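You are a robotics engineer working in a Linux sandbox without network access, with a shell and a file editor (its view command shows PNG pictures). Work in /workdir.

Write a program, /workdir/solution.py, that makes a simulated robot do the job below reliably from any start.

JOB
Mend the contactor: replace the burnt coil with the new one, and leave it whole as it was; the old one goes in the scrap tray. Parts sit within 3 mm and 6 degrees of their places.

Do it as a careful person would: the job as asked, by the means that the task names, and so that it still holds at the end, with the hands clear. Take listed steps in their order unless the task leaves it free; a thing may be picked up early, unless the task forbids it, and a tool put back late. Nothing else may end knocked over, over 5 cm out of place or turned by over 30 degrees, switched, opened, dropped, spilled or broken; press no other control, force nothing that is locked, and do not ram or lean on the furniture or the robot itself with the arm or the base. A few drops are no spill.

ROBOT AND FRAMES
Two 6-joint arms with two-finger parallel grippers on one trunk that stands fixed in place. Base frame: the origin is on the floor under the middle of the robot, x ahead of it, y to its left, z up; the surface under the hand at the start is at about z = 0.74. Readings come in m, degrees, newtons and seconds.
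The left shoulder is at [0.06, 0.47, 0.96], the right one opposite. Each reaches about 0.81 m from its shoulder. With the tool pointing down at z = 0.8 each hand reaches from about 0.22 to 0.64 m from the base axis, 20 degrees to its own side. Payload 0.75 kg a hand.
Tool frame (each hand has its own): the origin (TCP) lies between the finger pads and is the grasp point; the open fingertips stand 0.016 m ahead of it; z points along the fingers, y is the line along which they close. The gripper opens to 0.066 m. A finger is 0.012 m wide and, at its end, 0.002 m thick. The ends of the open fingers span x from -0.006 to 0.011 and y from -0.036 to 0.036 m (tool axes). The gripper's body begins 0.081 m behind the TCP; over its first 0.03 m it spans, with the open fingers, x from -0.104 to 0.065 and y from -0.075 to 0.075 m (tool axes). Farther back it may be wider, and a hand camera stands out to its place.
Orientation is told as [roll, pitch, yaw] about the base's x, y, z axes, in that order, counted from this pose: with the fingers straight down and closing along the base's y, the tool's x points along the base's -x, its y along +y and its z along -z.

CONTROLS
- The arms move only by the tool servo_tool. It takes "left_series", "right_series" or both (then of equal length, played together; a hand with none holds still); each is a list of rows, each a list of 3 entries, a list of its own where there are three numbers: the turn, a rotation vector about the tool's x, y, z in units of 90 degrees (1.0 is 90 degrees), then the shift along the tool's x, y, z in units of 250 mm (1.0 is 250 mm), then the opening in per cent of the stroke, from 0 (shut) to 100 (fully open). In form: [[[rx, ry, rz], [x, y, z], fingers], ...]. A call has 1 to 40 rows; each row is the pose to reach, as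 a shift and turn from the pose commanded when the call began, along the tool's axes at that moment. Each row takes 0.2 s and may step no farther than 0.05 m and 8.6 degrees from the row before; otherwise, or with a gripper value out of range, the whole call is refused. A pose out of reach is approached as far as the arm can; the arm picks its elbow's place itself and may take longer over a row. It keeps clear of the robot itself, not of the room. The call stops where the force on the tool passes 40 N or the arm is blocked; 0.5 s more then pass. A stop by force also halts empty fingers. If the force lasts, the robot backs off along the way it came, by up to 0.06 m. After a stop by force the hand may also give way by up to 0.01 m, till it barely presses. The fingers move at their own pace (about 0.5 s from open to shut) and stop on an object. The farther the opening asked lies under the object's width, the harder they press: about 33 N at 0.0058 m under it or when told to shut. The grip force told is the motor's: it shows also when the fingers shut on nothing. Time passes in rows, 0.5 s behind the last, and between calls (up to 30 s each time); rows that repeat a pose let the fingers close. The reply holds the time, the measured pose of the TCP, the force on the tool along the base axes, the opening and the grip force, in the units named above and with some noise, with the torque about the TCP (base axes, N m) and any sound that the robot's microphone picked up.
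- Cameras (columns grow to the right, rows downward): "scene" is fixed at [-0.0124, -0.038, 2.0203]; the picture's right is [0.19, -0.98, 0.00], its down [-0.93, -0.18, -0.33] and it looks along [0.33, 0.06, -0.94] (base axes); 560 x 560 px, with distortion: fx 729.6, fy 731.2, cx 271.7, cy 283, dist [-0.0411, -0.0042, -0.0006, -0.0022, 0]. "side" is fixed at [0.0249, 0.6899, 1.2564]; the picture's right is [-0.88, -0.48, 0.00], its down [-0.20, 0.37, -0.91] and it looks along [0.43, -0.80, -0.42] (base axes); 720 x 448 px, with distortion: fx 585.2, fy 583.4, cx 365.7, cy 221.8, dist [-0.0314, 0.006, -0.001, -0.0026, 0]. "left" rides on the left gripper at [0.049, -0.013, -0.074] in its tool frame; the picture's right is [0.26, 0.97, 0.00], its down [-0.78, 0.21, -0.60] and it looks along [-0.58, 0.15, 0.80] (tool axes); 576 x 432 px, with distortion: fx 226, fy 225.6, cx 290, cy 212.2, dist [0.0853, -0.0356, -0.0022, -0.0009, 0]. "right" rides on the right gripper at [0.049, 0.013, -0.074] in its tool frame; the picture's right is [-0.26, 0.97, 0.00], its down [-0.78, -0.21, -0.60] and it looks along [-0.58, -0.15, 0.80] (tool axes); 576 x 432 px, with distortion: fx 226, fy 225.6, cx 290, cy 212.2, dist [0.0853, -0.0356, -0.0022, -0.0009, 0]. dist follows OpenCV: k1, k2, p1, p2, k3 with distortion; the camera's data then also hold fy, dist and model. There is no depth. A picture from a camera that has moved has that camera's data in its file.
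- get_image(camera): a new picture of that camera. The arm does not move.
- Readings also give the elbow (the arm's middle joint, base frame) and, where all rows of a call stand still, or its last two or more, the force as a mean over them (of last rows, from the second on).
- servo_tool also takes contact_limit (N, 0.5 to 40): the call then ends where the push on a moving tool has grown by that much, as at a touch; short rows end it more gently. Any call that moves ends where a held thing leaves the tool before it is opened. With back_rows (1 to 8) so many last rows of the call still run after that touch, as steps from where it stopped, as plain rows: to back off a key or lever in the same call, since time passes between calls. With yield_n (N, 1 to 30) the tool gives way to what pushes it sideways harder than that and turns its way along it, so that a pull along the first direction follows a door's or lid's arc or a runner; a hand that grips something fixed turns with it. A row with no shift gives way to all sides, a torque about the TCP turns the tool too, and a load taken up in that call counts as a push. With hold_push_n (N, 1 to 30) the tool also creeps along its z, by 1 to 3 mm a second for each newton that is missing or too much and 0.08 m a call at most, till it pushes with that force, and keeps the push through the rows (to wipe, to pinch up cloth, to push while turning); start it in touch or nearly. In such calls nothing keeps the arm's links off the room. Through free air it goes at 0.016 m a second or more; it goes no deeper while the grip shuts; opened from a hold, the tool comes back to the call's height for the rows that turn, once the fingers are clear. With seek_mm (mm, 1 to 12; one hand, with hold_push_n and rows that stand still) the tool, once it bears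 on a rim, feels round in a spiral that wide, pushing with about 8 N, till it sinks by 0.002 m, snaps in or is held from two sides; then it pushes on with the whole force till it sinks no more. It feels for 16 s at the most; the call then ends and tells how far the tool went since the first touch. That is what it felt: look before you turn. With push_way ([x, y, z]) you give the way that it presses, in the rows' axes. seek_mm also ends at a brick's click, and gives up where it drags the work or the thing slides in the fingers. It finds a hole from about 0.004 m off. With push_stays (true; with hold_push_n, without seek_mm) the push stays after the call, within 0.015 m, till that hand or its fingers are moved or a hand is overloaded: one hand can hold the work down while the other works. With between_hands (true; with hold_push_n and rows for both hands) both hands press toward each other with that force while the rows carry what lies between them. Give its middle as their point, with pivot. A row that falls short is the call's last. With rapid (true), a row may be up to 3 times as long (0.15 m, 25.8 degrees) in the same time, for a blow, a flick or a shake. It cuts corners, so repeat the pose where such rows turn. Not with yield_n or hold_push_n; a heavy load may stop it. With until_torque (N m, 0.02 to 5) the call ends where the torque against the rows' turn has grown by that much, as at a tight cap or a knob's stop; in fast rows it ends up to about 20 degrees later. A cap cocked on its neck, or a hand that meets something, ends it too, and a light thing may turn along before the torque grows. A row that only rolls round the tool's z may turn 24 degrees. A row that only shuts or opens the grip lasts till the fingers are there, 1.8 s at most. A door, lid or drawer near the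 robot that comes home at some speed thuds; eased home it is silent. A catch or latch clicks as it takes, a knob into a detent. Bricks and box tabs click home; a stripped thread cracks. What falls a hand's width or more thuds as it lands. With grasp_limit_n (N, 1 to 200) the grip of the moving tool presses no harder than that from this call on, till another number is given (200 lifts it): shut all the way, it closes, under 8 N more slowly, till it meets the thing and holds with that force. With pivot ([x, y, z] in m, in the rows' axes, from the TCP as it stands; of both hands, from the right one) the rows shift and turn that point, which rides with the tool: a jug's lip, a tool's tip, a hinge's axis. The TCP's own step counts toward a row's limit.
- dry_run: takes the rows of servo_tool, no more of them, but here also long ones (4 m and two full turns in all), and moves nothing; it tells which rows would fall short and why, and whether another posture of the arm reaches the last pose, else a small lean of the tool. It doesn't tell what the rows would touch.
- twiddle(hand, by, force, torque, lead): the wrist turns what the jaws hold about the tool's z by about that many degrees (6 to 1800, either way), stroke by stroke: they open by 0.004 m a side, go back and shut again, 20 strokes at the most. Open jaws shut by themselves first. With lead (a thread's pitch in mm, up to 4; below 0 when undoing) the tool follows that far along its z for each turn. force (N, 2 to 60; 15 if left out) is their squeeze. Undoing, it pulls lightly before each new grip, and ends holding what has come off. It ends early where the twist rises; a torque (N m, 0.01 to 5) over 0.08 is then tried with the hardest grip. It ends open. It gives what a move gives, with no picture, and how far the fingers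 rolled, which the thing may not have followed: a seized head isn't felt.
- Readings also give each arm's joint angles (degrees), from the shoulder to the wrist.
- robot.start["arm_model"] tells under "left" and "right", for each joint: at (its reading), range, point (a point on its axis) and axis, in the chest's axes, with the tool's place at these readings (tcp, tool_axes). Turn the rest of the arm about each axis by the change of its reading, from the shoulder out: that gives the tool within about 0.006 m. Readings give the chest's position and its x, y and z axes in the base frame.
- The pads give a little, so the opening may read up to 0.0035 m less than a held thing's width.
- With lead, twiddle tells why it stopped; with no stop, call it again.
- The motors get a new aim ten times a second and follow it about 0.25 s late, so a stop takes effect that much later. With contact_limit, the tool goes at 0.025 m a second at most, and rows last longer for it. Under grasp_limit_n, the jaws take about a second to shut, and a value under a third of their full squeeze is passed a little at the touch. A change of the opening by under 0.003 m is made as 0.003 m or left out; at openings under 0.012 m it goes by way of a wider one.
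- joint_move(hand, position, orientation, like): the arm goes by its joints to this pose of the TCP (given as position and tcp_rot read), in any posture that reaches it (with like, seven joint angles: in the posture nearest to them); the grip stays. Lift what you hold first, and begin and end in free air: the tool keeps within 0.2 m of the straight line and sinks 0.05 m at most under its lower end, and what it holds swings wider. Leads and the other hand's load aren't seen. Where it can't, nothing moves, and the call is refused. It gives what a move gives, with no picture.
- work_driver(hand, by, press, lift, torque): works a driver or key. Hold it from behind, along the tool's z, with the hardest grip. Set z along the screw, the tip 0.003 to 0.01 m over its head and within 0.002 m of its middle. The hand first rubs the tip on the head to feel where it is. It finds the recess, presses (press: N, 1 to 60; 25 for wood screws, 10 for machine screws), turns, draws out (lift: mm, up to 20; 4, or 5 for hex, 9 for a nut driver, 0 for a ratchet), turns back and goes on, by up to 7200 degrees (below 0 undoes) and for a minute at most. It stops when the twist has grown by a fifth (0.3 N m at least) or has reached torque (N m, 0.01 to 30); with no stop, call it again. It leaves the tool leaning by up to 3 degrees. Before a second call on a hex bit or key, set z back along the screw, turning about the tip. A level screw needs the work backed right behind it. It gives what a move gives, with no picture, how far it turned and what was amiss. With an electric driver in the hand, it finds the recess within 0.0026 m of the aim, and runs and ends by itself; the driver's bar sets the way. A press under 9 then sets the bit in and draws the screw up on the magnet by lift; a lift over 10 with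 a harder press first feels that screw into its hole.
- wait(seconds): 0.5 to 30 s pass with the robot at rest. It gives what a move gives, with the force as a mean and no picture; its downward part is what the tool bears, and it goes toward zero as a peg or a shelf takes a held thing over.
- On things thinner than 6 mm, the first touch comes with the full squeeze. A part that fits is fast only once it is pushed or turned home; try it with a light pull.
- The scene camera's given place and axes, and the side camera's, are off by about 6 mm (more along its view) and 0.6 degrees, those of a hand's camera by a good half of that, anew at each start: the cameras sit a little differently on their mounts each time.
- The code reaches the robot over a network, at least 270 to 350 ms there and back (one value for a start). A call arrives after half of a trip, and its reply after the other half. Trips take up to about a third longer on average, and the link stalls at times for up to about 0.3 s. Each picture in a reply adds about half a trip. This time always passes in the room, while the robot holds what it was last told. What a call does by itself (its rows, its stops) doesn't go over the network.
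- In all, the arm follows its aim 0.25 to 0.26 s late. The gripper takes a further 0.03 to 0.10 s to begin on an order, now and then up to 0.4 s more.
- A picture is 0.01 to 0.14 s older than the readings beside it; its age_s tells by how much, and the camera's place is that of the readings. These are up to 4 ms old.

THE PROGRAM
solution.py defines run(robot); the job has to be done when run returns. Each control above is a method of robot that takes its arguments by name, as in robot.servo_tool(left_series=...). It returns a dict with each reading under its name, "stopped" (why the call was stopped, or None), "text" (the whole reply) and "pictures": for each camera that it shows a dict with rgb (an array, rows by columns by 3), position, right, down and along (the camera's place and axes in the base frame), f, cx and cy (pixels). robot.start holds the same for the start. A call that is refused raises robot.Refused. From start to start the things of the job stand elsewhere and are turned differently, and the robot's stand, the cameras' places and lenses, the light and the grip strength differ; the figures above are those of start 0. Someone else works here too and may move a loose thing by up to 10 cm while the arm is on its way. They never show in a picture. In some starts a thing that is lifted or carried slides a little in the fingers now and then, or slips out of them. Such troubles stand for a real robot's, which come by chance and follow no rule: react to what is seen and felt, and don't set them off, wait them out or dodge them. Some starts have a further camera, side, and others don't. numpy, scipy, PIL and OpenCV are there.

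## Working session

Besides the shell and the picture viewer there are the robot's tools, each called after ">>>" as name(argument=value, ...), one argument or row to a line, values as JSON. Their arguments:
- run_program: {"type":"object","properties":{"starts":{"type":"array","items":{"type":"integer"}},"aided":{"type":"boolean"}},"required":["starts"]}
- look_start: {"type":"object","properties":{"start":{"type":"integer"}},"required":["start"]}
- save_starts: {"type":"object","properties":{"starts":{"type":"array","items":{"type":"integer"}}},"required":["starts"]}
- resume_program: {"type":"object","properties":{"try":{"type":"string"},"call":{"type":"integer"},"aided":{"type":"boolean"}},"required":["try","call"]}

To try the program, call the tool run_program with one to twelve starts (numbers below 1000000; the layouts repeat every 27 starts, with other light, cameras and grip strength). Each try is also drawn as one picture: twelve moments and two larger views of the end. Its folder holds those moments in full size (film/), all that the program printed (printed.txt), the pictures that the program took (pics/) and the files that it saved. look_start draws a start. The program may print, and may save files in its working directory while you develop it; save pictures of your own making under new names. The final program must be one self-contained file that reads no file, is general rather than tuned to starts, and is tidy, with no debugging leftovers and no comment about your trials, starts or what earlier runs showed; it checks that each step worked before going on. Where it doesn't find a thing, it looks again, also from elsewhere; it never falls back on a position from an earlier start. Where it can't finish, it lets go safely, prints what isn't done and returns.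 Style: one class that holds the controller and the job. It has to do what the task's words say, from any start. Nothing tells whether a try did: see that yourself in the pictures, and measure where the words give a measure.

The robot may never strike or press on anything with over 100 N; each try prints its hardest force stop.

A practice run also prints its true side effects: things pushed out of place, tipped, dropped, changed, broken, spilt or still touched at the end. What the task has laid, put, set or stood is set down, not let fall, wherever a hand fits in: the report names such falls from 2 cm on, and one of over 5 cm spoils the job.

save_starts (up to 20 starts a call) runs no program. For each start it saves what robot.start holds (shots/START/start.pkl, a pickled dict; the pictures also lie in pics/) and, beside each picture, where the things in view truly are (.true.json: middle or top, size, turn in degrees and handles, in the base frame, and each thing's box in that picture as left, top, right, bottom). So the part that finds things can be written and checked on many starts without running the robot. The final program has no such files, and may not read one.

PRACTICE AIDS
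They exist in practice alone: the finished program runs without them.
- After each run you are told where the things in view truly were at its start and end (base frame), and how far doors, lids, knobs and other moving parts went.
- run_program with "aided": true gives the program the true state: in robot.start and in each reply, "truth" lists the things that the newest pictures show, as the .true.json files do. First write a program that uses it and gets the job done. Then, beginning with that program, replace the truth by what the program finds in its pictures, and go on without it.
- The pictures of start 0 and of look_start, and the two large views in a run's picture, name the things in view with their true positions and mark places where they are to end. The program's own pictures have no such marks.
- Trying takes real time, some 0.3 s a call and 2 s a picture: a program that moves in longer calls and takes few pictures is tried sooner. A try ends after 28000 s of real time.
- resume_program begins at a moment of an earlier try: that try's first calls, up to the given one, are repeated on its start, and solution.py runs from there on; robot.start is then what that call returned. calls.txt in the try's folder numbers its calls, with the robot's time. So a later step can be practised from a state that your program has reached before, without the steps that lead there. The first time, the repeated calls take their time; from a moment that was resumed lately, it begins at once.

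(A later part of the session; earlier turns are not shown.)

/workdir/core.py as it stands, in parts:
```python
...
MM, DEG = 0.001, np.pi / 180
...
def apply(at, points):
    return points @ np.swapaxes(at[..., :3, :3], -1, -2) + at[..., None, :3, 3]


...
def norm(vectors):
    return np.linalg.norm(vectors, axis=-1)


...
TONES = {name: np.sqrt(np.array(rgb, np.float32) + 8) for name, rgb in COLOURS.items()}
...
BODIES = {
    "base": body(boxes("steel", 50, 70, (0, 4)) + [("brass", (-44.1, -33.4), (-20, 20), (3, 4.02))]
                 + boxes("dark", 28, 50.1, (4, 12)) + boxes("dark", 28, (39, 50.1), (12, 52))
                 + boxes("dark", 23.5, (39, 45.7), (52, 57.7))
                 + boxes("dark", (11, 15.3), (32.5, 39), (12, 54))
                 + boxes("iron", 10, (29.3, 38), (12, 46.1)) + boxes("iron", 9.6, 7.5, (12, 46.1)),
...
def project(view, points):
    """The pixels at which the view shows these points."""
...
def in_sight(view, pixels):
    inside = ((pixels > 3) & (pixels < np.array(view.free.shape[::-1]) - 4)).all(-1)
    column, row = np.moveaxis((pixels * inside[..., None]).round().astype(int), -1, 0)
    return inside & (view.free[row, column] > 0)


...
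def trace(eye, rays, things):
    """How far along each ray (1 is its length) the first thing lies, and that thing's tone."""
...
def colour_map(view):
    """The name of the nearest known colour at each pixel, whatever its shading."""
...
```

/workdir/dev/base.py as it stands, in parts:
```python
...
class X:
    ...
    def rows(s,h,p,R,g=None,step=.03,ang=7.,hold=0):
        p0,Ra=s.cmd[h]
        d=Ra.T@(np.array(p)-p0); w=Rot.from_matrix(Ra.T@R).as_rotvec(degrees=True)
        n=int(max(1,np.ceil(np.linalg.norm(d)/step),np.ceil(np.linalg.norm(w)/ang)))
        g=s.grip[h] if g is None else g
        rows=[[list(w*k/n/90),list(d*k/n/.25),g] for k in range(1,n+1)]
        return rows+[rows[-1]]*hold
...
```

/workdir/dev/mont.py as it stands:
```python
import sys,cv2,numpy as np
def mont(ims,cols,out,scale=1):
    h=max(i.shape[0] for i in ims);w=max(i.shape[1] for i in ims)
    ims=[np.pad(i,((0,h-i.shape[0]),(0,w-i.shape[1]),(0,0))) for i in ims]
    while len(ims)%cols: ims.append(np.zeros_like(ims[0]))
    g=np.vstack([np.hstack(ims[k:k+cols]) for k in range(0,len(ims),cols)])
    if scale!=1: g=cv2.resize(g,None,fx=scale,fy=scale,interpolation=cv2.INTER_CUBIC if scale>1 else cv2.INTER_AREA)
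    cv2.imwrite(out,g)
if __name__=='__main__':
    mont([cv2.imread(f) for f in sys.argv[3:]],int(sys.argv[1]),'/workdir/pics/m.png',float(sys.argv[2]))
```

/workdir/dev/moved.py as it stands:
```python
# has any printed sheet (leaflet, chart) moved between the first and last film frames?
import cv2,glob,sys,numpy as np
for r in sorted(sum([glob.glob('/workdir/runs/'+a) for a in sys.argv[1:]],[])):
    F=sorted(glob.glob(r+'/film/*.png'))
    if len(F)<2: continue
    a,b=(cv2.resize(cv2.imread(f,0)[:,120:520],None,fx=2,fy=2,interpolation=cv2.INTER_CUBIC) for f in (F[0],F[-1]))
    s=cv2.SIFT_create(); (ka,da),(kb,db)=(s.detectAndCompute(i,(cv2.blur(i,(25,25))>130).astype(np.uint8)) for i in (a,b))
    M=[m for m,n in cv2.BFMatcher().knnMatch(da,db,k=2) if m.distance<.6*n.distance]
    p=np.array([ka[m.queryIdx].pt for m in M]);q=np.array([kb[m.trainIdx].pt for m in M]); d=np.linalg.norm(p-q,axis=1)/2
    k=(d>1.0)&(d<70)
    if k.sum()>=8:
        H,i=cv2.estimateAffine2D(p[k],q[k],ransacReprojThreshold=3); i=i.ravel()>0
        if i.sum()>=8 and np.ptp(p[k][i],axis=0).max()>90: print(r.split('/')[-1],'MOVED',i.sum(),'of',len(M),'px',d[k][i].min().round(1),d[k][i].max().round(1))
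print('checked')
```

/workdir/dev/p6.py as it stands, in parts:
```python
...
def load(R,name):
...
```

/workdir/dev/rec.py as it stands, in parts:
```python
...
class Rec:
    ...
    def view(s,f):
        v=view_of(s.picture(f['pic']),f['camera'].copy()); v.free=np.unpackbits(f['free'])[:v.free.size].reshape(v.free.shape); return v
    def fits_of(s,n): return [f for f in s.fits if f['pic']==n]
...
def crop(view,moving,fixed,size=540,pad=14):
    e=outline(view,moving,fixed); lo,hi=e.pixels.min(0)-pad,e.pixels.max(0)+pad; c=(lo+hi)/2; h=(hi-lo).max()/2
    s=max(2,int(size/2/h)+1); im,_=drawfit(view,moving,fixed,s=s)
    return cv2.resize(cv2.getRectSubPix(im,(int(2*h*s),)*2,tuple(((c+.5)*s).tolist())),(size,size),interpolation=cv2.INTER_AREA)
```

>>> run_program(
  starts=[139,140,141,142,144,145,146,147,148,149,150,151],
)

```text
start 139: the program ran to its end; ended at 469 s after 278 calls; force stops 0; side effects: none; picture: runs/041_start139/film.png
truly, at the start (base frame, m): new coil middle [0.329, 0.031, 0.755], turned 119.0 degrees; arc cover middle [0.45, 0.095, 0.809], turned -90.0 degrees; burnt coil middle [0.45, 0.095, 0.767], turned -90.0 degrees; scrap tray top [0.455, -0.12, 0.744], turned -90.0 degrees; scrap tray middle [0.455, -0.12, 0.755], turned -90.0 degrees; leaflet middle [0.654, 0.084, 0.873], turned -92.0 degrees; brown plug middle [0.335, -0.321, 0.746], turned -90.0 degrees; green plug middle [0.295, -0.333, 0.746], turned -90.0 degrees; blue plug middle [0.375, -0.321, 0.746], turned -90.0 degrees; grey plug middle [0.255, -0.345, 0.746], turned -90.0 degrees; black plug middle [0.415, -0.333, 0.746], turned -90.0 degrees
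truly, at the end (base frame, m): new coil middle [0.451, 0.095, 0.767], turned -90.0 degrees; arc cover middle [0.45, 0.095, 0.809], turned -90.0 degrees; burnt coil middle [0.454, -0.12, 0.759], turned 135.0 degrees; scrap tray top [0.455, -0.12, 0.744], turned -90.0 degrees; green plug middle [0.295, -0.333, 0.746], turned -90.0 degrees; grey plug middle [0.255, -0.345, 0.746], turned -90.0 degrees; brown plug middle [0.335, -0.321, 0.746], turned -90.0 degrees; blue plug middle [0.375, -0.321, 0.746], turned -90.0 degrees; black plug middle [0.415, -0.333, 0.746], turned -90.0 degrees; scrap tray middle [0.455, -0.12, 0.755], turned -90.0 degrees; wiring chart middle [0.749, -0.42, 0.873], turned -90.0 degrees
Trouble: the carrier is not where it was expected.
  t=459 call 274 HEARD snap STOP None F=[4.9, -2.0, 23.7] w=0.0
END t 468.7 calls 278 pics 52 cpu 66

start 140: the program ran to its end; ended at 429 s after 274 calls; force stops 0; side effects: none; picture: runs/041_start140/film.png
truly, at the start (base frame, m): new coil middle [0.353, 0.118, 0.755], turned -172.0 degrees; arc cover middle [0.45, 0.045, 0.809], turned -90.0 degrees; burnt coil middle [0.45, 0.045, 0.767], turned -90.0 degrees; scrap tray top [0.455, -0.17, 0.744], turned -90.0 degrees; scrap tray middle [0.455, -0.17, 0.755], turned -90.0 degrees; blue plug middle [0.375, -0.371, 0.746], turned -90.0 degrees; brown plug middle [0.335, -0.371, 0.746], turned -90.0 degrees; black plug middle [0.415, -0.383, 0.746], turned -90.0 degrees; green plug middle [0.295, -0.383, 0.746], turned -90.0 degrees; grey plug middle [0.255, -0.395, 0.746], turned -90.0 degrees; leaflet middle [0.695, 0.024, 0.873], turned -76.0 degrees
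truly, at the end (base frame, m): new coil middle [0.45, 0.045, 0.767], turned -90.0 degrees; arc cover middle [0.45, 0.045, 0.809], turned -90.0 degrees; burnt coil middle [0.454, -0.17, 0.759], turned -150.0 degrees; scrap tray top [0.455, -0.17, 0.744], turned -90.0 degrees; green plug middle [0.295, -0.383, 0.746], turned -90.0 degrees; brown plug middle [0.335, -0.371, 0.746], turned -90.0 degrees; blue plug middle [0.375, -0.371, 0.746], turned -90.0 degrees; grey plug middle [0.255, -0.395, 0.746], turned -90.0 degrees; black plug middle [0.415, -0.383, 0.746], turned -90.0 degrees; scrap tray middle [0.455, -0.17, 0.755], turned -90.0 degrees; wiring chart middle [0.749, -0.47, 0.873], turned -90.0 degrees
Trouble: the burnt coil does not lie as was thought.
Trouble: the burnt coil does not lie as was thought.
Trouble: the carrier is not where it was expected.
  t=420 call 270 HEARD snap STOP None F=[-2.4, 3.8, 21.8] w=0.0
END t 428.9 calls 274 pics 51 cpu 63

start 141: the program ran to its end; ended at 392 s after 248 calls; force stops 0; side effects: none; picture: runs/041_start141/film.png
truly, at the start (base frame, m): new coil middle [0.476, 0.073, 0.755], turned 66.0 degrees; arc cover middle [0.35, 0.045, 0.809], turned -90.0 degrees; burnt coil middle [0.35, 0.045, 0.767], turned -90.0 degrees; scrap tray top [0.355, -0.17, 0.744], turned -90.0 degrees; scrap tray middle [0.355, -0.17, 0.755], turned -90.0 degrees; blue plug middle [0.275, -0.371, 0.746], turned -90.0 degrees; black plug middle [0.315, -0.383, 0.746], turned -90.0 degrees; brown plug middle [0.235, -0.371, 0.746], turned -90.0 degrees; leaflet middle [0.63, -0.017, 0.873], turned -92.0 degrees; green plug middle [0.195, -0.383, 0.746], turned -90.0 degrees
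truly, at the end (base frame, m): new coil middle [0.351, 0.044, 0.767], turned -90.0 degrees; arc cover middle [0.35, 0.045, 0.809], turned -90.0 degrees; burnt coil middle [0.356, -0.167, 0.759], turned -106.0 degrees; scrap tray top [0.355, -0.169, 0.744], turned -90.0 degrees; black plug middle [0.315, -0.383, 0.746], turned -90.0 degrees; blue plug middle [0.275, -0.371, 0.746], turned -90.0 degrees; brown plug middle [0.235, -0.371, 0.746], turned -90.0 degrees; green plug middle [0.195, -0.383, 0.746], turned -90.0 degrees; grey plug middle [0.155, -0.395, 0.746], turned -90.0 degrees; wiring chart middle [0.649, -0.47, 0.873], turned -90.0 degrees; scrap tray middle [0.355, -0.169, 0.755], turned -90.0 degrees
  t=383 call 244 HEARD snap STOP None F=[-9.3, 15.5, 21.8] w=0.0
END t 392.0 calls 248 pics 47 cpu 50

start 142: the program ran to its end; ended at 381 s after 238 calls; force stops 0; side effects: none; picture: runs/041_start142/film.png
truly, at the start (base frame, m): new coil middle [0.491, 0.188, 0.755], turned 89.0 degrees; arc cover middle [0.4, 0.145, 0.809], turned -90.0 degrees; burnt coil middle [0.4, 0.145, 0.767], turned -90.0 degrees; scrap tray top [0.405, -0.07, 0.744], turned -90.0 degrees; scrap tray middle [0.405, -0.07, 0.755], turned -90.0 degrees; blue plug middle [0.325, -0.271, 0.746], turned -90.0 degrees; brown plug middle [0.285, -0.271, 0.746], turned -90.0 degrees; black plug middle [0.365, -0.283, 0.746], turned -90.0 degrees; green plug middle [0.245, -0.283, 0.746], turned -90.0 degrees; grey plug middle [0.205, -0.295, 0.746], turned -90.0 degrees; leaflet middle [0.676, 0.123, 0.873], turned -103.0 degrees
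truly, at the end (base frame, m): new coil middle [0.4, 0.145, 0.767], turned -90.0 degrees; arc cover middle [0.4, 0.145, 0.809], turned -90.0 degrees; burnt coil middle [0.401, -0.069, 0.759], turned -45.0 degrees; scrap tray top [0.405, -0.07, 0.744], turned -90.0 degrees; black plug middle [0.365, -0.283, 0.746], turned -90.0 degrees; blue plug middle [0.325, -0.271, 0.746], turned -90.0 degrees; brown plug middle [0.285, -0.271, 0.746], turned -90.0 degrees; green plug middle [0.245, -0.283, 0.746], turned -90.0 degrees; grey plug middle [0.205, -0.295, 0.746], turned -90.0 degrees; wiring chart middle [0.699, -0.37, 0.873], turned -90.0 degrees
Trouble: the cover left the fingers.
  t=372 call 234 HEARD snap STOP None F=[-5.2, 4.8, 19.0] w=0.0
END t 380.4 calls 238 pics 46 cpu 53

start 144: the program ran to its end; ended at 393 s after 258 calls; force stops 0; side effects: none; picture: runs/041_start144/film.png
truly, at the start (base frame, m): new coil middle [0.291, -0.033, 0.755], turned -134.0 degrees; arc cover middle [0.45, 0.095, 0.809], turned -90.0 degrees; burnt coil middle [0.45, 0.095, 0.767], turned -90.0 degrees; scrap tray top [0.319, -0.144, 0.744], turned -1.0 degrees; scrap tray middle [0.319, -0.144, 0.755], turned -1.0 degrees; leaflet middle [0.643, 0.019, 0.873], turned -90.0 degrees; brown plug middle [0.335, -0.321, 0.746], turned -90.0 degrees; green plug middle [0.295, -0.333, 0.746], turned -90.0 degrees; blue plug middle [0.375, -0.321, 0.746], turned -90.0 degrees; grey plug middle [0.255, -0.345, 0.746], turned -90.0 degrees; black plug middle [0.415, -0.333, 0.746], turned -90.0 degrees
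truly, at the end (base frame, m): new coil middle [0.45, 0.095, 0.767], turned -91.0 degrees; arc cover middle [0.45, 0.095, 0.809], turned -90.0 degrees; burnt coil middle [0.32, -0.141, 0.759], turned -92.0 degrees; scrap tray top [0.319, -0.143, 0.744], turned -1.0 degrees; green plug middle [0.295, -0.333, 0.746], turned -90.0 degrees; grey plug middle [0.255, -0.345, 0.746], turned -90.0 degrees; brown plug middle [0.335, -0.321, 0.746], turned -90.0 degrees; blue plug middle [0.375, -0.321, 0.746], turned -90.0 degrees; black plug middle [0.415, -0.333, 0.746], turned -90.0 degrees; scrap tray middle [0.319, -0.143, 0.755], turned -1.0 degrees; wiring chart middle [0.749, -0.42, 0.873], turned -90.0 degrees
  t=384 call 254 HEARD snap STOP None F=[-2.4, -0.6, 25.9] w=0.0
END t 392.8 calls 258 pics 48 cpu 49

start 145: the program ran to its end; ended at 358 s after 227 calls; force stops 0; side effects: none; picture: runs/041_start145/film.png
truly, at the start (base frame, m): new coil middle [0.329, 0.025, 0.755], turned 70.0 degrees; arc cover middle [0.5, 0.145, 0.809], turned -90.0 degrees; burnt coil middle [0.5, 0.145, 0.767], turned -90.0 degrees; scrap tray top [0.487, 0.009, 0.744], turned -84.0 degrees; scrap tray middle [0.487, 0.009, 0.755], turned -84.0 degrees; brown plug middle [0.385, -0.271, 0.746], turned -90.0 degrees; green plug middle [0.345, -0.283, 0.746], turned -90.0 degrees; blue plug middle [0.425, -0.271, 0.746], turned -90.0 degrees; grey plug middle [0.305, -0.295, 0.746], turned -90.0 degrees; black plug middle [0.465, -0.283, 0.746], turned -90.0 degrees; leaflet middle [0.779, 0.106, 0.873], turned -92.0 degrees
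truly, at the end (base frame, m): new coil middle [0.501, 0.144, 0.767], turned -90.0 degrees; arc cover middle [0.5, 0.145, 0.809], turned -90.0 degrees; burnt coil middle [0.488, 0.008, 0.759], turned -41.0 degrees; scrap tray top [0.487, 0.009, 0.744], turned -84.0 degrees; grey plug middle [0.305, -0.295, 0.746], turned -90.0 degrees; green plug middle [0.345, -0.283, 0.746], turned -90.0 degrees; brown plug middle [0.385, -0.271, 0.746], turned -90.0 degrees; blue plug middle [0.425, -0.271, 0.746], turned -90.0 degrees; black plug middle [0.465, -0.283, 0.746], turned -90.0 degrees
  t=348 call 223 HEARD snap STOP None F=[-3.2, 5.2, 20.3] w=0.0
END t 357.4 calls 227 pics 43 cpu 45

start 146: the program ran to its end; ended at 617 s after 333 calls; force stops 0; side effects: none; picture: runs/041_start146/film.png
truly, at the start (base frame, m): new coil middle [0.322, -0.047, 0.755], turned 125.0 degrees; arc cover middle [0.5, 0.095, 0.809], turned -90.0 degrees; burnt coil middle [0.5, 0.095, 0.767], turned -90.0 degrees; scrap tray top [0.493, -0.067, 0.744], turned -106.0 degrees; scrap tray middle [0.493, -0.067, 0.755], turned -106.0 degrees; brown plug middle [0.385, -0.321, 0.746], turned -90.0 degrees; blue plug middle [0.425, -0.321, 0.746], turned -90.0 degrees; green plug middle [0.345, -0.333, 0.746], turned -90.0 degrees; black plug middle [0.465, -0.333, 0.746], turned -90.0 degrees; grey plug middle [0.305, -0.345, 0.746], turned -90.0 degrees
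truly, at the end (base frame, m): new coil middle [0.5, 0.095, 0.767], turned -90.0 degrees; arc cover middle [0.5, 0.095, 0.809], turned -90.0 degrees; burnt coil middle [0.496, -0.062, 0.759], turned -46.0 degrees; scrap tray top [0.493, -0.066, 0.744], turned -106.0 degrees; grey plug middle [0.305, -0.345, 0.746], turned -90.0 degrees; green plug middle [0.345, -0.333, 0.746], turned -90.0 degrees; brown plug middle [0.385, -0.321, 0.746], turned -90.0 degrees; blue plug middle [0.425, -0.321, 0.746], turned -90.0 degrees; black plug middle [0.465, -0.333, 0.746], turned -90.0 degrees
Trouble: the burnt coil is not where it was expected.
  t=606 call 329 HEARD snap STOP None F=[4.4, 1.5, 23.1] w=0.0
END t 616.5 calls 333 pics 59 cpu 100

start 147: the program ran to its end; ended at 351 s after 222 calls; force stops 0; side effects: none; picture: runs/041_start147/film.png
truly, at the start (base frame, m): new coil middle [0.332, -0.021, 0.755], turned 150.0 degrees; arc cover middle [0.45, 0.195, 0.809], turned -90.0 degrees; burnt coil middle [0.45, 0.195, 0.767], turned -90.0 degrees; scrap tray top [0.325, 0.156, 0.744], turned 11.0 degrees; brown plug middle [0.335, -0.221, 0.746], turned -90.0 degrees; blue plug middle [0.375, -0.221, 0.746], turned -90.0 degrees; scrap tray middle [0.325, 0.156, 0.755], turned 11.0 degrees; green plug middle [0.295, -0.233, 0.746], turned -90.0 degrees; black plug middle [0.415, -0.233, 0.746], turned -90.0 degrees; grey plug middle [0.255, -0.245, 0.746], turned -90.0 degrees; leaflet middle [0.632, 0.168, 0.873], turned -85.0 degrees
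truly, at the end (base frame, m): new coil middle [0.45, 0.195, 0.767], turned -90.0 degrees; arc cover middle [0.45, 0.195, 0.809], turned -90.0 degrees; burnt coil middle [0.323, 0.156, 0.759], turned -50.0 degrees; scrap tray top [0.325, 0.156, 0.744], turned 11.0 degrees; grey plug middle [0.255, -0.245, 0.746], turned -90.0 degrees; green plug middle [0.295, -0.233, 0.746], turned -90.0 degrees; brown plug middle [0.335, -0.221, 0.746], turned -90.0 degrees; black plug middle [0.415, -0.233, 0.746], turned -90.0 degrees; blue plug middle [0.375, -0.221, 0.746], turned -90.0 degrees; scrap tray middle [0.325, 0.156, 0.755], turned 11.0 degrees
  t=341 call 218 HEARD snap STOP None F=[2.7, -1.2, 25.2] w=0.0
END t 350.8 calls 222 pics 42 cpu 45

start 148: the program ran to its end; ended at 411 s after 265 calls; force stops 0; side effects: none; picture: runs/041_start148/film.png
truly, at the start (base frame, m): new coil middle [0.414, 0.008, 0.755], turned 75.0 degrees; arc cover middle [0.55, 0.195, 0.809], turned -90.0 degrees; burnt coil middle [0.55, 0.195, 0.767], turned -90.0 degrees; scrap tray top [0.542, 0.047, 0.744], turned 68.0 degrees; grey plug middle [0.355, -0.245, 0.746], turned -90.0 degrees; green plug middle [0.395, -0.233, 0.746], turned -90.0 degrees; brown plug middle [0.435, -0.221, 0.746], turned -90.0 degrees; scrap tray middle [0.542, 0.047, 0.755], turned 68.0 degrees; blue plug middle [0.475, -0.221, 0.746], turned -90.0 degrees; black plug middle [0.515, -0.233, 0.746], turned -90.0 degrees
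truly, at the end (base frame, m): new coil middle [0.55, 0.195, 0.767], turned -90.0 degrees; arc cover middle [0.55, 0.195, 0.809], turned -90.0 degrees; burnt coil middle [0.533, 0.048, 0.759], turned -22.0 degrees; scrap tray top [0.542, 0.047, 0.744], turned 68.0 degrees; grey plug middle [0.355, -0.245, 0.746], turned -90.0 degrees; green plug middle [0.395, -0.233, 0.746], turned -90.0 degrees; brown plug middle [0.435, -0.221, 0.746], turned -90.0 degrees; blue plug middle [0.475, -0.221, 0.746], turned -90.0 degrees; black plug middle [0.515, -0.233, 0.746], turned -90.0 degrees
  t=402 call 261 HEARD snap STOP None F=[5.2, 1.1, 23.8] w=0.0
END t 410.8 calls 265 pics 47 cpu 50

start 149: the program ran to its end; ended at 513 s after 294 calls; force stops 0; side effects: none; picture: runs/041_start149/film.png
truly, at the start (base frame, m): new coil middle [0.324, -0.017, 0.755], turned 28.0 degrees; arc cover middle [0.45, 0.145, 0.809], turned -90.0 degrees; burnt coil middle [0.45, 0.145, 0.767], turned -90.0 degrees; scrap tray top [0.455, -0.07, 0.744], turned -90.0 degrees; scrap tray middle [0.455, -0.07, 0.755], turned -90.0 degrees; brown plug middle [0.335, -0.271, 0.746], turned -90.0 degrees; blue plug middle [0.375, -0.271, 0.746], turned -90.0 degrees; green plug middle [0.295, -0.283, 0.746], turned -90.0 degrees; black plug middle [0.415, -0.283, 0.746], turned -90.0 degrees; grey plug middle [0.255, -0.295, 0.746], turned -90.0 degrees; leaflet middle [0.684, 0.132, 0.873], turned -95.0 degrees
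truly, at the end (base frame, m): new coil middle [0.451, 0.145, 0.767], turned -90.0 degrees; arc cover middle [0.45, 0.145, 0.809], turned -90.0 degrees; burnt coil middle [0.454, -0.072, 0.759], turned -135.0 degrees; scrap tray top [0.455, -0.07, 0.744], turned -90.0 degrees; green plug middle [0.295, -0.283, 0.746], turned -90.0 degrees; grey plug middle [0.255, -0.295, 0.746], turned -90.0 degrees; brown plug middle [0.335, -0.271, 0.746], turned -90.0 degrees; blue plug middle [0.375, -0.271, 0.746], turned -90.0 degrees; black plug middle [0.415, -0.283, 0.746], turned -90.0 degrees
Trouble: the cover left the fingers.
  t=504 call 290 HEARD snap STOP None F=[5.6, -3.0, 22.1] w=0.0
END t 512.6 calls 294 pics 54 cpu 98

start 150: the program ran to its end; ended at 406 s after 266 calls; force stops 0; side effects: none; picture: runs/041_start150/film.png
truly, at the start (base frame, m): new coil middle [0.357, -0.118, 0.755], turned 119.0 degrees; arc cover middle [0.45, 0.045, 0.809], turned -90.0 degrees; burnt coil middle [0.45, 0.045, 0.767], turned -90.0 degrees; scrap tray top [0.331, 0.011, 0.744], turned 87.0 degrees; scrap tray middle [0.331, 0.011, 0.755], turned 87.0 degrees; blue plug middle [0.375, -0.371, 0.746], turned -90.0 degrees; brown plug middle [0.335, -0.371, 0.746], turned -90.0 degrees; black plug middle [0.415, -0.383, 0.746], turned -90.0 degrees; green plug middle [0.295, -0.383, 0.746], turned -90.0 degrees; grey plug middle [0.255, -0.395, 0.746], turned -90.0 degrees; leaflet middle [0.739, 0.074, 0.873], turned -90.0 degrees
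truly, at the end (base frame, m): new coil middle [0.451, 0.044, 0.767], turned -90.0 degrees; arc cover middle [0.45, 0.045, 0.809], turned -90.0 degrees; burnt coil middle [0.331, 0.011, 0.759], turned -62.0 degrees; scrap tray top [0.331, 0.011, 0.744], turned 87.0 degrees; green plug middle [0.295, -0.383, 0.746], turned -90.0 degrees; brown plug middle [0.335, -0.371, 0.746], turned -90.0 degrees; grey plug middle [0.255, -0.395, 0.746], turned -90.0 degrees; blue plug middle [0.375, -0.371, 0.746], turned -90.0 degrees; black plug middle [0.415, -0.383, 0.746], turned -90.0 degrees; wiring chart middle [0.749, -0.47, 0.873], turned -90.0 degrees
  t=397 call 262 HEARD snap STOP None F=[5.9, -3.6, 23.4] w=0.0
END t 406.2 calls 266 pics 47 cpu 53

start 151: the program ran to its end; ended at 375 s after 242 calls; force stops 0; side effects: none; picture: runs/041_start151/film.png
truly, at the start (base frame, m): new coil middle [0.314, -0.221, 0.755], turned 91.0 degrees; arc cover middle [0.4, 0.045, 0.809], turned -90.0 degrees; burnt coil middle [0.4, 0.045, 0.767], turned -90.0 degrees; scrap tray top [0.373, -0.114, 0.744], turned -84.0 degrees; scrap tray middle [0.373, -0.114, 0.755], turned -84.0 degrees; brown plug middle [0.285, -0.371, 0.746], turned -90.0 degrees; blue plug middle [0.325, -0.371, 0.746], turned -90.0 degrees; green plug middle [0.245, -0.383, 0.746], turned -90.0 degrees
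truly, at the end (base frame, m): new coil middle [0.401, 0.046, 0.767], turned -90.0 degrees; arc cover middle [0.4, 0.045, 0.809], turned -90.0 degrees; burnt coil middle [0.371, -0.114, 0.759], turned -174.0 degrees; scrap tray top [0.373, -0.114, 0.744], turned -84.0 degrees; black plug middle [0.365, -0.383, 0.746], turned -90.0 degrees; blue plug middle [0.325, -0.371, 0.746], turned -90.0 degrees; brown plug middle [0.285, -0.371, 0.746], turned -90.0 degrees; green plug middle [0.245, -0.383, 0.746], turned -90.0 degrees; grey plug middle [0.205, -0.395, 0.746], turned -90.0 degrees; wiring chart middle [0.699, -0.47, 0.873], turned -90.0 degrees; scrap tray middle [0.373, -0.114, 0.755], turned -84.0 degrees
  t=366 call 238 HEARD snap STOP None F=[-12.5, 17.5, 19.0] w=0.0
END t 374.9 calls 242 pics 43 cpu 48
```

```bash
cd /workdir; python3 dev/moved.py '041*'; grep -v '^     mv\|mount' runs/041_start140/log.txt | grep -B5 -A7 '^Trouble: the burnt' | cut -c1-190; echo; grep -v '^     mv\|mount' runs/041_start146/log.txt | grep -B7 -A22 '^Trouble: the burnt' | cut -c1-190
```

```text
checked
   fit p17 ['burnt coil'] s=0.55 n=387 u=2.1 d=[-0.87  1.13  0.26] r=[-0.19 -0.17 -0.15]
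   fit p17 ['burnt coil'] s=0.91 n=384 u=0.5 d=[-0.03  0.06  0.25] r=[-0.09 -0.09 -0.06]
   fit p17 ['burnt coil'] s=0.60 n=350 u=2.2 d=[-0.85  1.22  0.29] r=[-0.21 -0.19 -0.14]
   fit p17 ['burnt coil'] s=0.91 n=357 u=0.4 d=[-0.04  0.06  0.26] r=[-0.09 -0.06 -0.04]
   fit p17 ['burnt coil'] s=0.49 n=278 u=2.2 d=[-0.82  1.26  0.29] r=[-0.17 -0.16 -0.11]
Trouble: the burnt coil does not lie as was thought.
t=164 call 101 p18 PLAN burnt coil->tray right via=tray up=[-0.  0. -1.]>[ 0.  0. -1.] from [319.55  17.47 776.16] lean 10 span 0.519 roll -19 to [ 444.58 -169.07  782.16] lean 10 span 0.454
   fit p18 ['burnt coil'] s=0.85 n=265 u=0.3 d=[ 0.26 -0.04  0.05] r=[-0.19  0.04  0.25]
   fit p18 ['burnt coil'] s=0.85 n=265 u=0.1 d=[ 0.01  0.01 -0.  ] r=[-0.05  0.   -0.  ]
   fit p18 ['burnt coil'] s=0.44 n=258 u=1.9 d=[-0.73  1.1   0.26] r=[ 0.13  0.01 -0.06]
   fit p18 ['burnt coil'] s=0.85 n=261 u=0.1 d=[-0.01  0.    0.02] r=[-0.04  0.03  0.  ]
   fit p18 ['burnt coil'] s=0.47 n=283 u=1.9 d=[-0.69  1.12  0.27] r=[ 0.15 -0.01 -0.08]
   fit p18 ['burnt coil'] s=0.88 n=312 u=0.3 d=[ 0.01 -0.04 -0.22] r=[-0.01 -0.04  0.05]
   fit p18 ['burnt coil'] s=0.39 n=308 u=1.8 d=[-0.73  1.05  0.25] r=[ 0.09 -0.   -0.07]
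   fit p18 ['burnt coil'] s=0.72 n=297 u=0.3 d=[-0.06 -0.01 -0.17] r=[-0.03  0.02 -0.01]
   fit p18 ['burnt coil'] s=0.38 n=294 u=1.8 d=[-0.73  1.02  0.23] r=[ 0.12  0.02 -0.05]
Trouble: the burnt coil does not lie as was thought.
t=171 call 107 p19 PLAN burnt coil->tray right via=tray up=[-0. -0.  1.]>[0. 0. 1.] from [319.88  17.71 770.16] lean 10 span 0.519 roll -19 to [ 444.48 -168.93  774.16] lean 10 span 0.454 ro
   fit p19 ['burnt coil'] s=0.87 n=303 u=0.3 d=[ 0.    0.18 -0.2 ] r=[ 0.1  -0.06 -0.02]
   fit p19 ['burnt coil'] s=0.86 n=303 u=0.1 d=[ 0.   -0.01 -0.01] r=[ 0.05 -0.03  0.01]
   fit p19 ['burnt coil'] s=0.40 n=317 u=2.0 d=[-0.8   1.15  0.28] r=[-0.18 -0.16 -0.04]
   fit p19 ['burnt coil'] s=0.71 n=302 u=0.1 d=[-0.06  0.05 -0.04] r=[ 0.   -0.   -0.02]
   fit p19 ['burnt coil'] s=0.41 n=297 u=2.0 d=[-0.79  1.14  0.28] r=[-0.16 -0.18 -0.05]
   fit p19 ['burnt coil'] s=0.85 n=268 u=0.3 d=[-0.02  0.07  0.22] r=[-0.01  0.02 -0.05]

   fit p16 ['burnt coil'] s=0.43 n=328 u=1.8 d=[ 1.21 -0.02  0.4 ] r=[-0.04  0.1  -0.04]
   fit p16 ['burnt coil'] s=0.86 n=284 u=0.4 d=[ 0.03 -0.02  0.25] r=[-0.04  0.06 -0.03]
   fit p16 ['burnt coil'] s=0.47 n=287 u=2.0 d=[ 1.32 -0.04  0.47] r=[-0.14  0.05 -0.06]
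   fit p16 ['burnt coil'] s=0.86 n=277 u=0.4 d=[ 0.04 -0.02  0.24] r=[-0.04  0.04 -0.03]
   fit p16 ['burnt coil'] s=0.49 n=273 u=2.0 d=[ 1.31 -0.02  0.46] r=[-0.12  0.07 -0.07]
t=171 call 94 p17 PLAN burnt coil->tray right via=tray up=[0. 0. 1.]>[0. 0. 1.] from [378.52  13.86 769.77] lean 20 span 0.512 roll 18 to [480.34 -57.56 773.77] lean 20 span 0.520 roll 1
   fit p17 ['burnt coil'] s=0.19 n=337 u=2.4 d=[-27.33   1.38   1.94] r=[ 1.35  1.18 -2.66]
Trouble: the burnt coil is not where it was expected.
   fit p18 ['burnt coil'] s=0.25 n=106 u=1.6 d=[-5.88 12.89  0.  ] r=[-0.   -0.    0.37]
   fit p18 ['burnt coil'] s=0.82 n=148 u=2.0 d=[  3.92 -17.44   0.  ] r=[-0.    0.   -0.61]
   fit p18 ['burnt coil'] s=0.12 n=138 u=0.9 d=[ 7.09 -4.06  0.  ] r=[ 0.    0.   -0.78]
  t=199 p18 SEARCH burnt coil 0.25/106 [609.43 422.87] up=[0. 0. 1.]; 0.12/138 [233.5  247.23] up=[0. 0. 1.];
   fit p19 ['burnt coil'] s=0.37 n=251 u=1.5 d=[14.55 11.19  1.35] r=[ 0.96 -0.99 -0.06]
   fit p19 ['burnt coil'] s=0.46 n=177 u=1.3 d=[ 8.89 13.33  0.05] r=[ 0.71 -0.64 -0.16]
   fit p19 ['burnt coil'] s=0.48 n=156 u=1.0 d=[-0.79 12.72 -1.42] r=[ 0.94 -0.01  0.05]
   fit none ['burnt coil']
  t=204 p19 SEARCH burnt coil 0.37/251 [589.1  417.98] up=[-1.  0.  0.];
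   fit p20 ['burnt coil'] s=0.79 n=191 u=2.5 d=[-25.98   1.08  -0.52] r=[-0.8   0.46 -0.56]
   fit p20 ['burnt coil'] s=0.80 n=191 u=2.4 d=[ -5.84 -24.62  -0.19] r=[-1.04  0.19 -0.57]
   fit p20 ['burnt coil'] s=0.80 n=191 u=2.1 d=[-19.39 -10.32  -0.36] r=[-0.92  0.38 -0.55]
   fit p20 ['burnt coil'] s=0.33 n=117 u=2.7 d=[ 4.78 32.81 -2.56] r=[ 1.33 -0.16  3.2 ]
  t=221 p20 SEARCH burnt coil 0.80/191 [328.86  44.92] up=[0. 0. 1.]; 0.80/191 [328.81  44.97] up=[0. 0. 1.]; 0.79/191 [328.9   44.86] up=[0. 0. 1.];
t=221 call 107 p21 PLAN burnt coil->tray right via=tray up=[0. 0. 1.]>[0. 0. 1.] from [326.14  42.26 769.77] lean 20 span 0.513 roll 28 to [480.34 -57.56 773.77] lean 20 span 0.520 roll 1
   fit p21 ['burnt coil'] s=0.89 n=378 u=1.2 d=[ 2.77 -3.92 -0.96] r=[2.59 1.28 0.25]
   fit p21 ['burnt coil'] s=0.89 n=378 u=0.1 d=[ 0.01  0.01 -0.02] r=[0.05 0.04 0.02]
   fit p21 ['burnt coil'] s=0.51 n=332 u=1.7 d=[ 0.11 -1.2  -0.29] r=[ 0.11 -0.04  0.05]
   fit p21 ['burnt coil'] s=0.76 n=346 u=0.2 d=[ 0.02  0.03 -0.1 ] r=[ 0.04 -0.   -0.05]
   fit p21 ['burnt coil'] s=0.48 n=349 u=1.8 d=[ 0.1  -1.2  -0.27] r=[ 0.04 -0.07  0.02]
   fit p21 ['burnt coil'] s=0.86 n=337 u=0.3 d=[0.11 0.1  0.08] r=[ 0.07  0.01 -0.05]
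   fit p21 ['burnt coil'] s=0.60 n=323 u=1.7 d=[ 0.22 -1.18 -0.23] r=[ 0.07 -0.01  0.06]
```

```bash
cd /workdir && grep -v '^     mv\|mount' runs/041_start140/log.txt | grep 'p1[67] ' | cut -c1-150; cat > dev/lk.py <<'EOF'
exec(open('/workdir/dev/rec.py').read())
R=Rec(sys.argv[1]); ims=[]
for f in R.fits_of(int(sys.argv[2]))[-8::2]:
    v=R.view(f); ims.append(crop(v,f['found']['poses'],f['fixed'],450))
mont(ims,4,'/workdir/pics/m.png')
EOF
python3 dev/lk.py 041_start140 17
```

```text
   fit p16 ['burnt coil'] s=0.90 n=326 u=0.7 d=[-0.01 -2.57 -1.42] r=[-0.69 -0.29  0.3 ]
   fit p16 ['burnt coil'] s=0.90 n=326 u=0.1 d=[ 0.   -0.03 -0.03] r=[-0.   -0.03  0.01]
   fit p16 ['burnt coil'] s=0.39 n=326 u=2.1 d=[-1.19 -0.61  0.42] r=[-0.19 -0.25 -0.05]
   fit p16 ['burnt coil'] s=0.72 n=309 u=0.3 d=[-0.05 -0.04 -0.08] r=[-0.08 -0.08 -0.02]
   fit p16 ['burnt coil'] s=0.38 n=345 u=2.1 d=[-1.2  -0.64  0.42] r=[-0.14 -0.24 -0.06]
   fit p16 ['burnt coil'] s=0.88 n=277 u=0.4 d=[-0.01 -0.04  0.22] r=[-0.04 -0.04 -0.06]
   fit p16 ['burnt coil'] s=0.44 n=308 u=2.0 d=[ 0.61 -1.1   0.53] r=[-0.06  0.1  -0.1 ]
   fit p16 ['burnt coil'] s=0.88 n=270 u=0.4 d=[-0.02 -0.04  0.23] r=[-0.04 -0.03 -0.04]
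   fit p16 ['burnt coil'] s=0.47 n=292 u=2.0 d=[ 0.61 -1.09  0.54] r=[-0.07  0.09 -0.06]
t=143 call 94 p17 PLAN burnt coil->tray right via=tray up=[ 0. -0.  1.]>[0. 0. 1.] from [319.53  17.47 770.16] lean 10 span 0.518 roll -16 to [ 444.58
   fit p17 ['burnt coil'] s=0.91 n=370 u=0.7 d=[4.26 2.95 0.02] r=[0.13 1.01 1.28]
   fit p17 ['burnt coil'] s=0.91 n=368 u=0.1 d=[ 0.01  0.01 -0.  ] r=[0.01 0.04 0.02]
   fit p17 ['burnt coil'] s=0.40 n=314 u=2.0 d=[-0.86  1.14  0.26] r=[-0.16 -0.2  -0.08]
   fit p17 ['burnt coil'] s=0.80 n=394 u=0.3 d=[-0.09  0.07 -0.02] r=[-0.08 -0.06 -0.06]
   fit p17 ['burnt coil'] s=0.55 n=387 u=2.1 d=[-0.87  1.13  0.26] r=[-0.19 -0.17 -0.15]
   fit p17 ['burnt coil'] s=0.91 n=384 u=0.5 d=[-0.03  0.06  0.25] r=[-0.09 -0.09 -0.06]
   fit p17 ['burnt coil'] s=0.60 n=350 u=2.2 d=[-0.85  1.22  0.29] r=[-0.21 -0.19 -0.14]
   fit p17 ['burnt coil'] s=0.91 n=357 u=0.4 d=[-0.04  0.06  0.26] r=[-0.09 -0.06 -0.04]
   fit p17 ['burnt coil'] s=0.49 n=278 u=2.2 d=[-0.82  1.26  0.29] r=[-0.17 -0.16 -0.11]
```

View /workdir/pics/m.png

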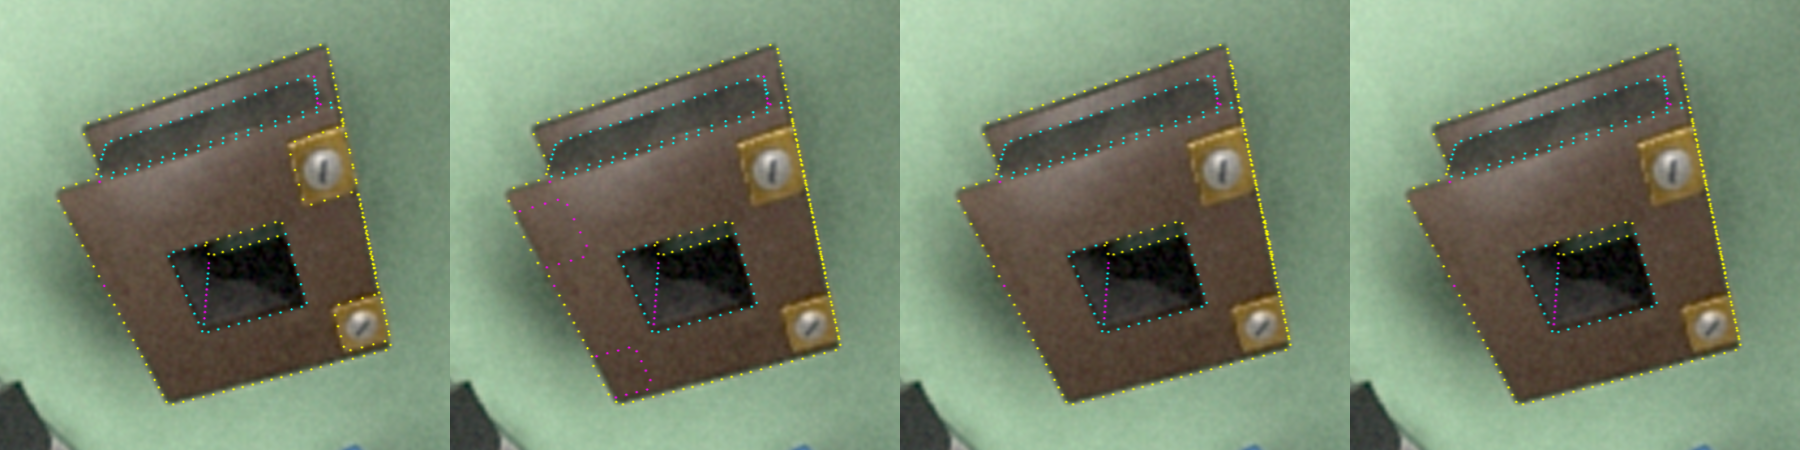

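```bash
cd /workdir && cat > dev/lk2.py <<'EOF'
exec(open('/workdir/dev/rec.py').read())
def marks_of(name):
    s=BODIES[name]; k=np.flatnonzero((s.tones==TONES['brass']).all(1))
    g=np.array([(u,v,1) for u in np.linspace(.15,.85,4) for v in np.linspace(.15,.85,4)])
    return np.vstack([np.zeros((0,3))]+[s.low[i]+g*(s.high[i]-s.low[i]) for i in k])
out=[]
for d in sorted(sum([glob.glob('/workdir/runs/'+g) for g in sys.argv[2:]],[])):
    R=Rec(d.split('/')[-1]); F=R.fits; i=0
    while i<len(F):
        f=F[i]; g=f['guesses'][0]
        isl=len(f['guesses'])==1 and f['tries']==1 and abs(norm(f['twists'][0,:3])-0.5*DEG)<1e-9
        if not isl: i+=1; continue
        n=2 if 'base' in g else 8
        G=[x['guesses'][0] for x in F[i:i+n]]; v=R.view(f); col=colour_map(v); eye=v.camera[:3,3]; rows=[]
        t=cv2.GaussianBlur(v.tone,(0,0),.7); yel=(t[...,:2].mean(2)-t[...,2])/t.mean(2)
        for guess in G:
            pts=np.vstack([apply(at,marks_of(nm)) for nm,at in guess.items()]); px=project(v,pts); rays=pts-eye
            ok=in_sight(v,px)&((1-trace(eye,rays,{**f['fixed'],**guess})[0])*norm(rays)<0.5*MM)
            c,r=px[ok].round().astype(int).T; rows.append((col[r,c],yel[r,c]))
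        out.append(dict(run=d.split('/')[-1],pic=f['pic'],name=list(g)[0],rows=rows,scores=[x['found']['score'] if x['found'] else 0 for x in F[i:i+n]]))
        i+=n
pickle.dump(out,open(sys.argv[1],'wb')); print(len(out))
EOF
(OMP_NUM_THREADS=1 python3 dev/lk2.py /tmp/lk_a.pkl '036*' '040*' & OMP_NUM_THREADS=1 python3 dev/lk2.py /tmp/lk_b.pkl '041*' '037*' '039*'; wait)
python3 - <<'EOF'
import pickle,numpy as np,collections
D=pickle.load(open('/tmp/lk_a.pkl','rb'))+pickle.load(open('/tmp/lk_b.pkl','rb'))
for nm in ('new coil','burnt coil','base'):
    S=[d for d in D if d['name']==nm]; print(nm,len(S))
    for lab,idx in (('first',[0]),('wrong',[2] if nm!='base' else [1])):
        c=collections.Counter(x for d in S for i in idx for x in d['rows'][i][0]); tot=sum(c.values())
        y=np.concatenate([d['rows'][i][1] for d in S for i in idx])
        print('  ',lab,[(str(k),round(v/tot,2)) for k,v in c.most_common(6)],np.percentile(y,[1,5,25,50,75,95,99]).round(2))
EOF
```

```text
116
205
new coil 157
   first [('brass', 0.38), ('beige', 0.21), ('steel', 0.11), ('pale', 0.1), ('brown', 0.09), ('iron', 0.07)] [0.   0.02 0.06 0.25 0.33 0.44 0.48]
   wrong [('blue', 0.85), ('azure', 0.14), ('dark', 0.0)] [-0.48 -0.46 -0.42 -0.39 -0.34 -0.25 -0.2 ]
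burnt coil 90
   first [('brass', 0.33), ('brown', 0.19), ('copper', 0.13), ('iron', 0.11), ('beige', 0.09), ('steel', 0.07)] [0.01 0.02 0.11 0.29 0.39 0.48 0.51]
   wrong [('brown', 0.8), ('dark', 0.08), ('iron', 0.07), ('mat', 0.02), ('red', 0.01), ('beige', 0.01)] [0.08 0.1  0.14 0.16 0.19 0.22 0.32]
base 74
   first [('brass', 0.52), ('beige', 0.14), ('brown', 0.09), ('steel', 0.08), ('pale', 0.07), ('copper', 0.05)] [0.01 0.02 0.16 0.31 0.39 0.48 0.61]
   wrong [('brown', 0.63), ('dark', 0.14), ('steel', 0.12), ('iron', 0.06), ('pale', 0.02), ('brass', 0.02)] [0.01 0.02 0.11 0.14 0.17 0.2  0.32]
```

```bash
cd /workdir && python3 - <<'EOF'
import pickle,numpy as np,collections
np.set_printoptions(suppress=True,precision=1,linewidth=200)
D=pickle.load(open('/tmp/lk_a.pkl','rb'))+pickle.load(open('/tmp/lk_b.pkl','rb'))
for nm in ('new coil','burnt coil','base'):
    S=[d for d in D if d['name']==nm]
    V=np.array([[((r[1]>0.25)-0.2).sum() for r in d['rows']] for d in S]); N=np.array([[len(r[1]) for r in d['rows']] for d in S])
    m=V[:,0]-V[:,1:].max(1)
    print(nm,'margin pct',np.percentile(m,[0,2,5,10,25,50,100]),'visible',np.percentile(N[:,0],[0,5,50]))
    for d,v,n,k in zip(S,V,N,m):
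        if k<4: print('  ',d['run'],d['pic'],v,n)
EOF
```

```text
new coil margin pct [-0.4  0.7  1.6  3.6  6.6  9.6 15.6] visible [32. 32. 32.]
   036_start118 18 [ 3.6 -6.4 -6.4 -4.4  0.   0.   0.   0. ] [32 32 32 32  0  0  0  0]
   036_start123 21 [ 0.6 -6.4 -6.4 -4.4  0.   0.   0.   0. ] [32 32 32 32  0  0  0  0]
   036_start124 20 [ 1.6 -4.4 -6.4 -6.4  0.   0.   0.   0. ] [32 32 32 32  0  0  0  0]
   036_start124 23 [ 1.6 -6.4 -6.4 -4.4  0.   0.   0.   0. ] [32 32 32 32  0  0  0  0]
   036_start124 29 [-0.4 -5.4 -6.4 -3.4  0.   0.   0.   0. ] [32 32 32 32  0  0  0  0]
   040_start128 34 [ 1.6 -3.4 -6.4 -5.4  0.   0.   0.   0. ] [32 32 32 32  0  0  0  0]
   040_start132 21 [ 2.6 -6.4 -6.4 -3.4  0.   0.   0.   0. ] [32 32 32 32  0  0  0  0]
   040_start132 26 [ 1.6 -6.4 -6.4 -5.4  0.   0.   0.   0. ] [32 32 32 32  0  0  0  0]
   040_start133 17 [ 0.6 -6.4 -6.4 -5.4  0.   0.   0.   0. ] [32 32 32 32  0  0  0  0]
   040_start133 20 [ 1.6 -6.4 -6.4 -4.4  0.   0.   0.   0. ] [32 32 32 32  0  0  0  0]
   040_start133 21 [ 2.6 -6.4 -6.4 -4.4  0.   0.   0.   0. ] [32 32 32 32  0  0  0  0]
   040_start133 27 [ 2.6 -6.4 -6.4 -3.4  0.   0.   0.   0. ] [32 32 32 32  0  0  0  0]
   040_start137 34 [ 1.6 -5.4 -6.4 -3.4  0.   0.   0.   0. ] [32 32 32 32  0  0  0  0]
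   041_start141 17 [ 0.6 -6.4 -6.4 -5.4  0.   0.   0.   0. ] [32 32 32 32  0  0  0  0]
   041_start144 21 [ 3.6 -6.4 -6.4 -4.4  0.   0.   0.   0. ] [32 32 32 32  0  0  0  0]
   041_start147 17 [ 2.6 -4.4 -6.4 -6.4  0.   0.   0.   0. ] [32 32 32 32  0  0  0  0]
   041_start150 21 [ 3.6 -6.4 -6.4 -3.4  0.   0.   0.   0. ] [32 32 32 32  0  0  0  0]
burnt coil margin pct [-13.   -9.    0.5   3.    7.7  11.   17.6] visible [ 0. 32. 32.]
   036_start115 16 [12.6  9.6 -6.4 -3.4  0.   0.   0.   0. ] [32 32 32 32  0  0  0  0]
   036_start122 16 [ 8.6  7.6 -6.4 -1.4  0.   0.   0.   0. ] [32 32 32 32  0  0  0  0]
   036_start124 16 [13.6 -1.4 -6.4 10.6  0.   0.   0.   0. ] [32 32 32 32  0  0  0  0]
   040_start130 16 [11.6 -1.4 -5.4 11.6  0.   0.   0.   0. ] [32 32 32 32  0  0  0  0]
   037_start120 18 [ 2.6 -1.4 -6.4 -3.4  0.   0.   0.   0. ] [32 32 32 32  0  0  0  0]
   039_start121 92 [ 0.   0.   0.   0.  -5.4 10.6 10.6 -5.4] [ 0  0  0  0 27 22 32 32]
   039_start121 101 [ 1.6 14.6  5.6  4.6  0.   0.   0.   0. ] [32 32 32 32  0  0  0  0]
   039_start121 102 [0. 0. 0. 0. 0. 0. 0. 0.] [0 0 0 0 0 0 0 0]
   041_start140 18 [ 0.   0.   0.   0.   8.6 -2.4 -6.4 -1.4] [ 0  0  0  0 32 32 32 32]
   041_start144 20 [10.6 -1.4 -5.4  8.6  0.   0.   0.   0. ] [32 32 32 32  0  0  0  0]
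base margin pct [-30.   -5.8  17.4  21.8  26.6  29.5  35.2] visible [37. 41. 48.]
   036_start107 13 [-7.6 16.2] [38 44]
   040_start136 13 [-9.6 20.4] [48 48]
```

```bash
cd /workdir && python3 - <<'EOF'
import pickle,numpy as np,collections
np.set_printoptions(suppress=True,precision=1,linewidth=200)
D=pickle.load(open('/tmp/lk_a.pkl','rb'))+pickle.load(open('/tmp/lk_b.pkl','rb'))
for nm,thr in (('new coil',-0.1),('new coil',0.0),('base',0.22)):
    S=[d for d in D if d['name']==nm]
    V=np.array([[((r[1]>thr)-0.3).sum() for r in d['rows']] for d in S])
    m=V[:,0]-V[:,1:].max(1)
    print(nm,thr,'margin pct',np.percentile(m,[0,2,5,10,25,50,100]),'first',np.percentile(V[:,0],[0,5,50]),'others max',V[:,1:].max(0))
# by colour names
for nm in ('new coil','base'):
    S=[d for d in D if d['name']==nm]
    V=np.array([[(np.isin(r[0],('brass','beige'))-0.15).sum() for r in d['rows']] for d in S])
    m=V[:,0]-V[:,1:].max(1)
    print(nm,'names: margin pct',np.percentile(m,[0,2,5,10,25,50,100]),'first',np.percentile(V[:,0],[0,5,50]),'others max',V[:,1:].max(0))
EOF
```

```text
new coil -0.1 margin pct [12.  16.  18.  18.  20.  20.  22.4] first [22.4 22.4 22.4] others max [ 6.4 -9.6 10.4  0.   0.   0.   0. ]
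new coil 0.0 margin pct [14.4 19.  20.  20.4 22.  22.4 22.4] first [14.4 20.4 22.4] others max [ 3.4 -9.6  2.4  0.   0.   0.   0. ]
base 0.22 margin pct [-34.   -7.7  20.9  24.2  26.8  30.9  36.6] first [-14.4  10.7  19.2] others max [19.6]
new coil names: margin pct [-2.8  0.3  3.   7.2 11.2 15.2 19.2] first [-2.8  3.  15.2] others max [-0.8 -4.8 -0.8  0.   0.   0.   0. ]
base names: margin pct [-39.  -20.3   3.7   6.4  28.1  34.1  40.9] first [-7.2 -2.2 27.8] others max [31.8]
```

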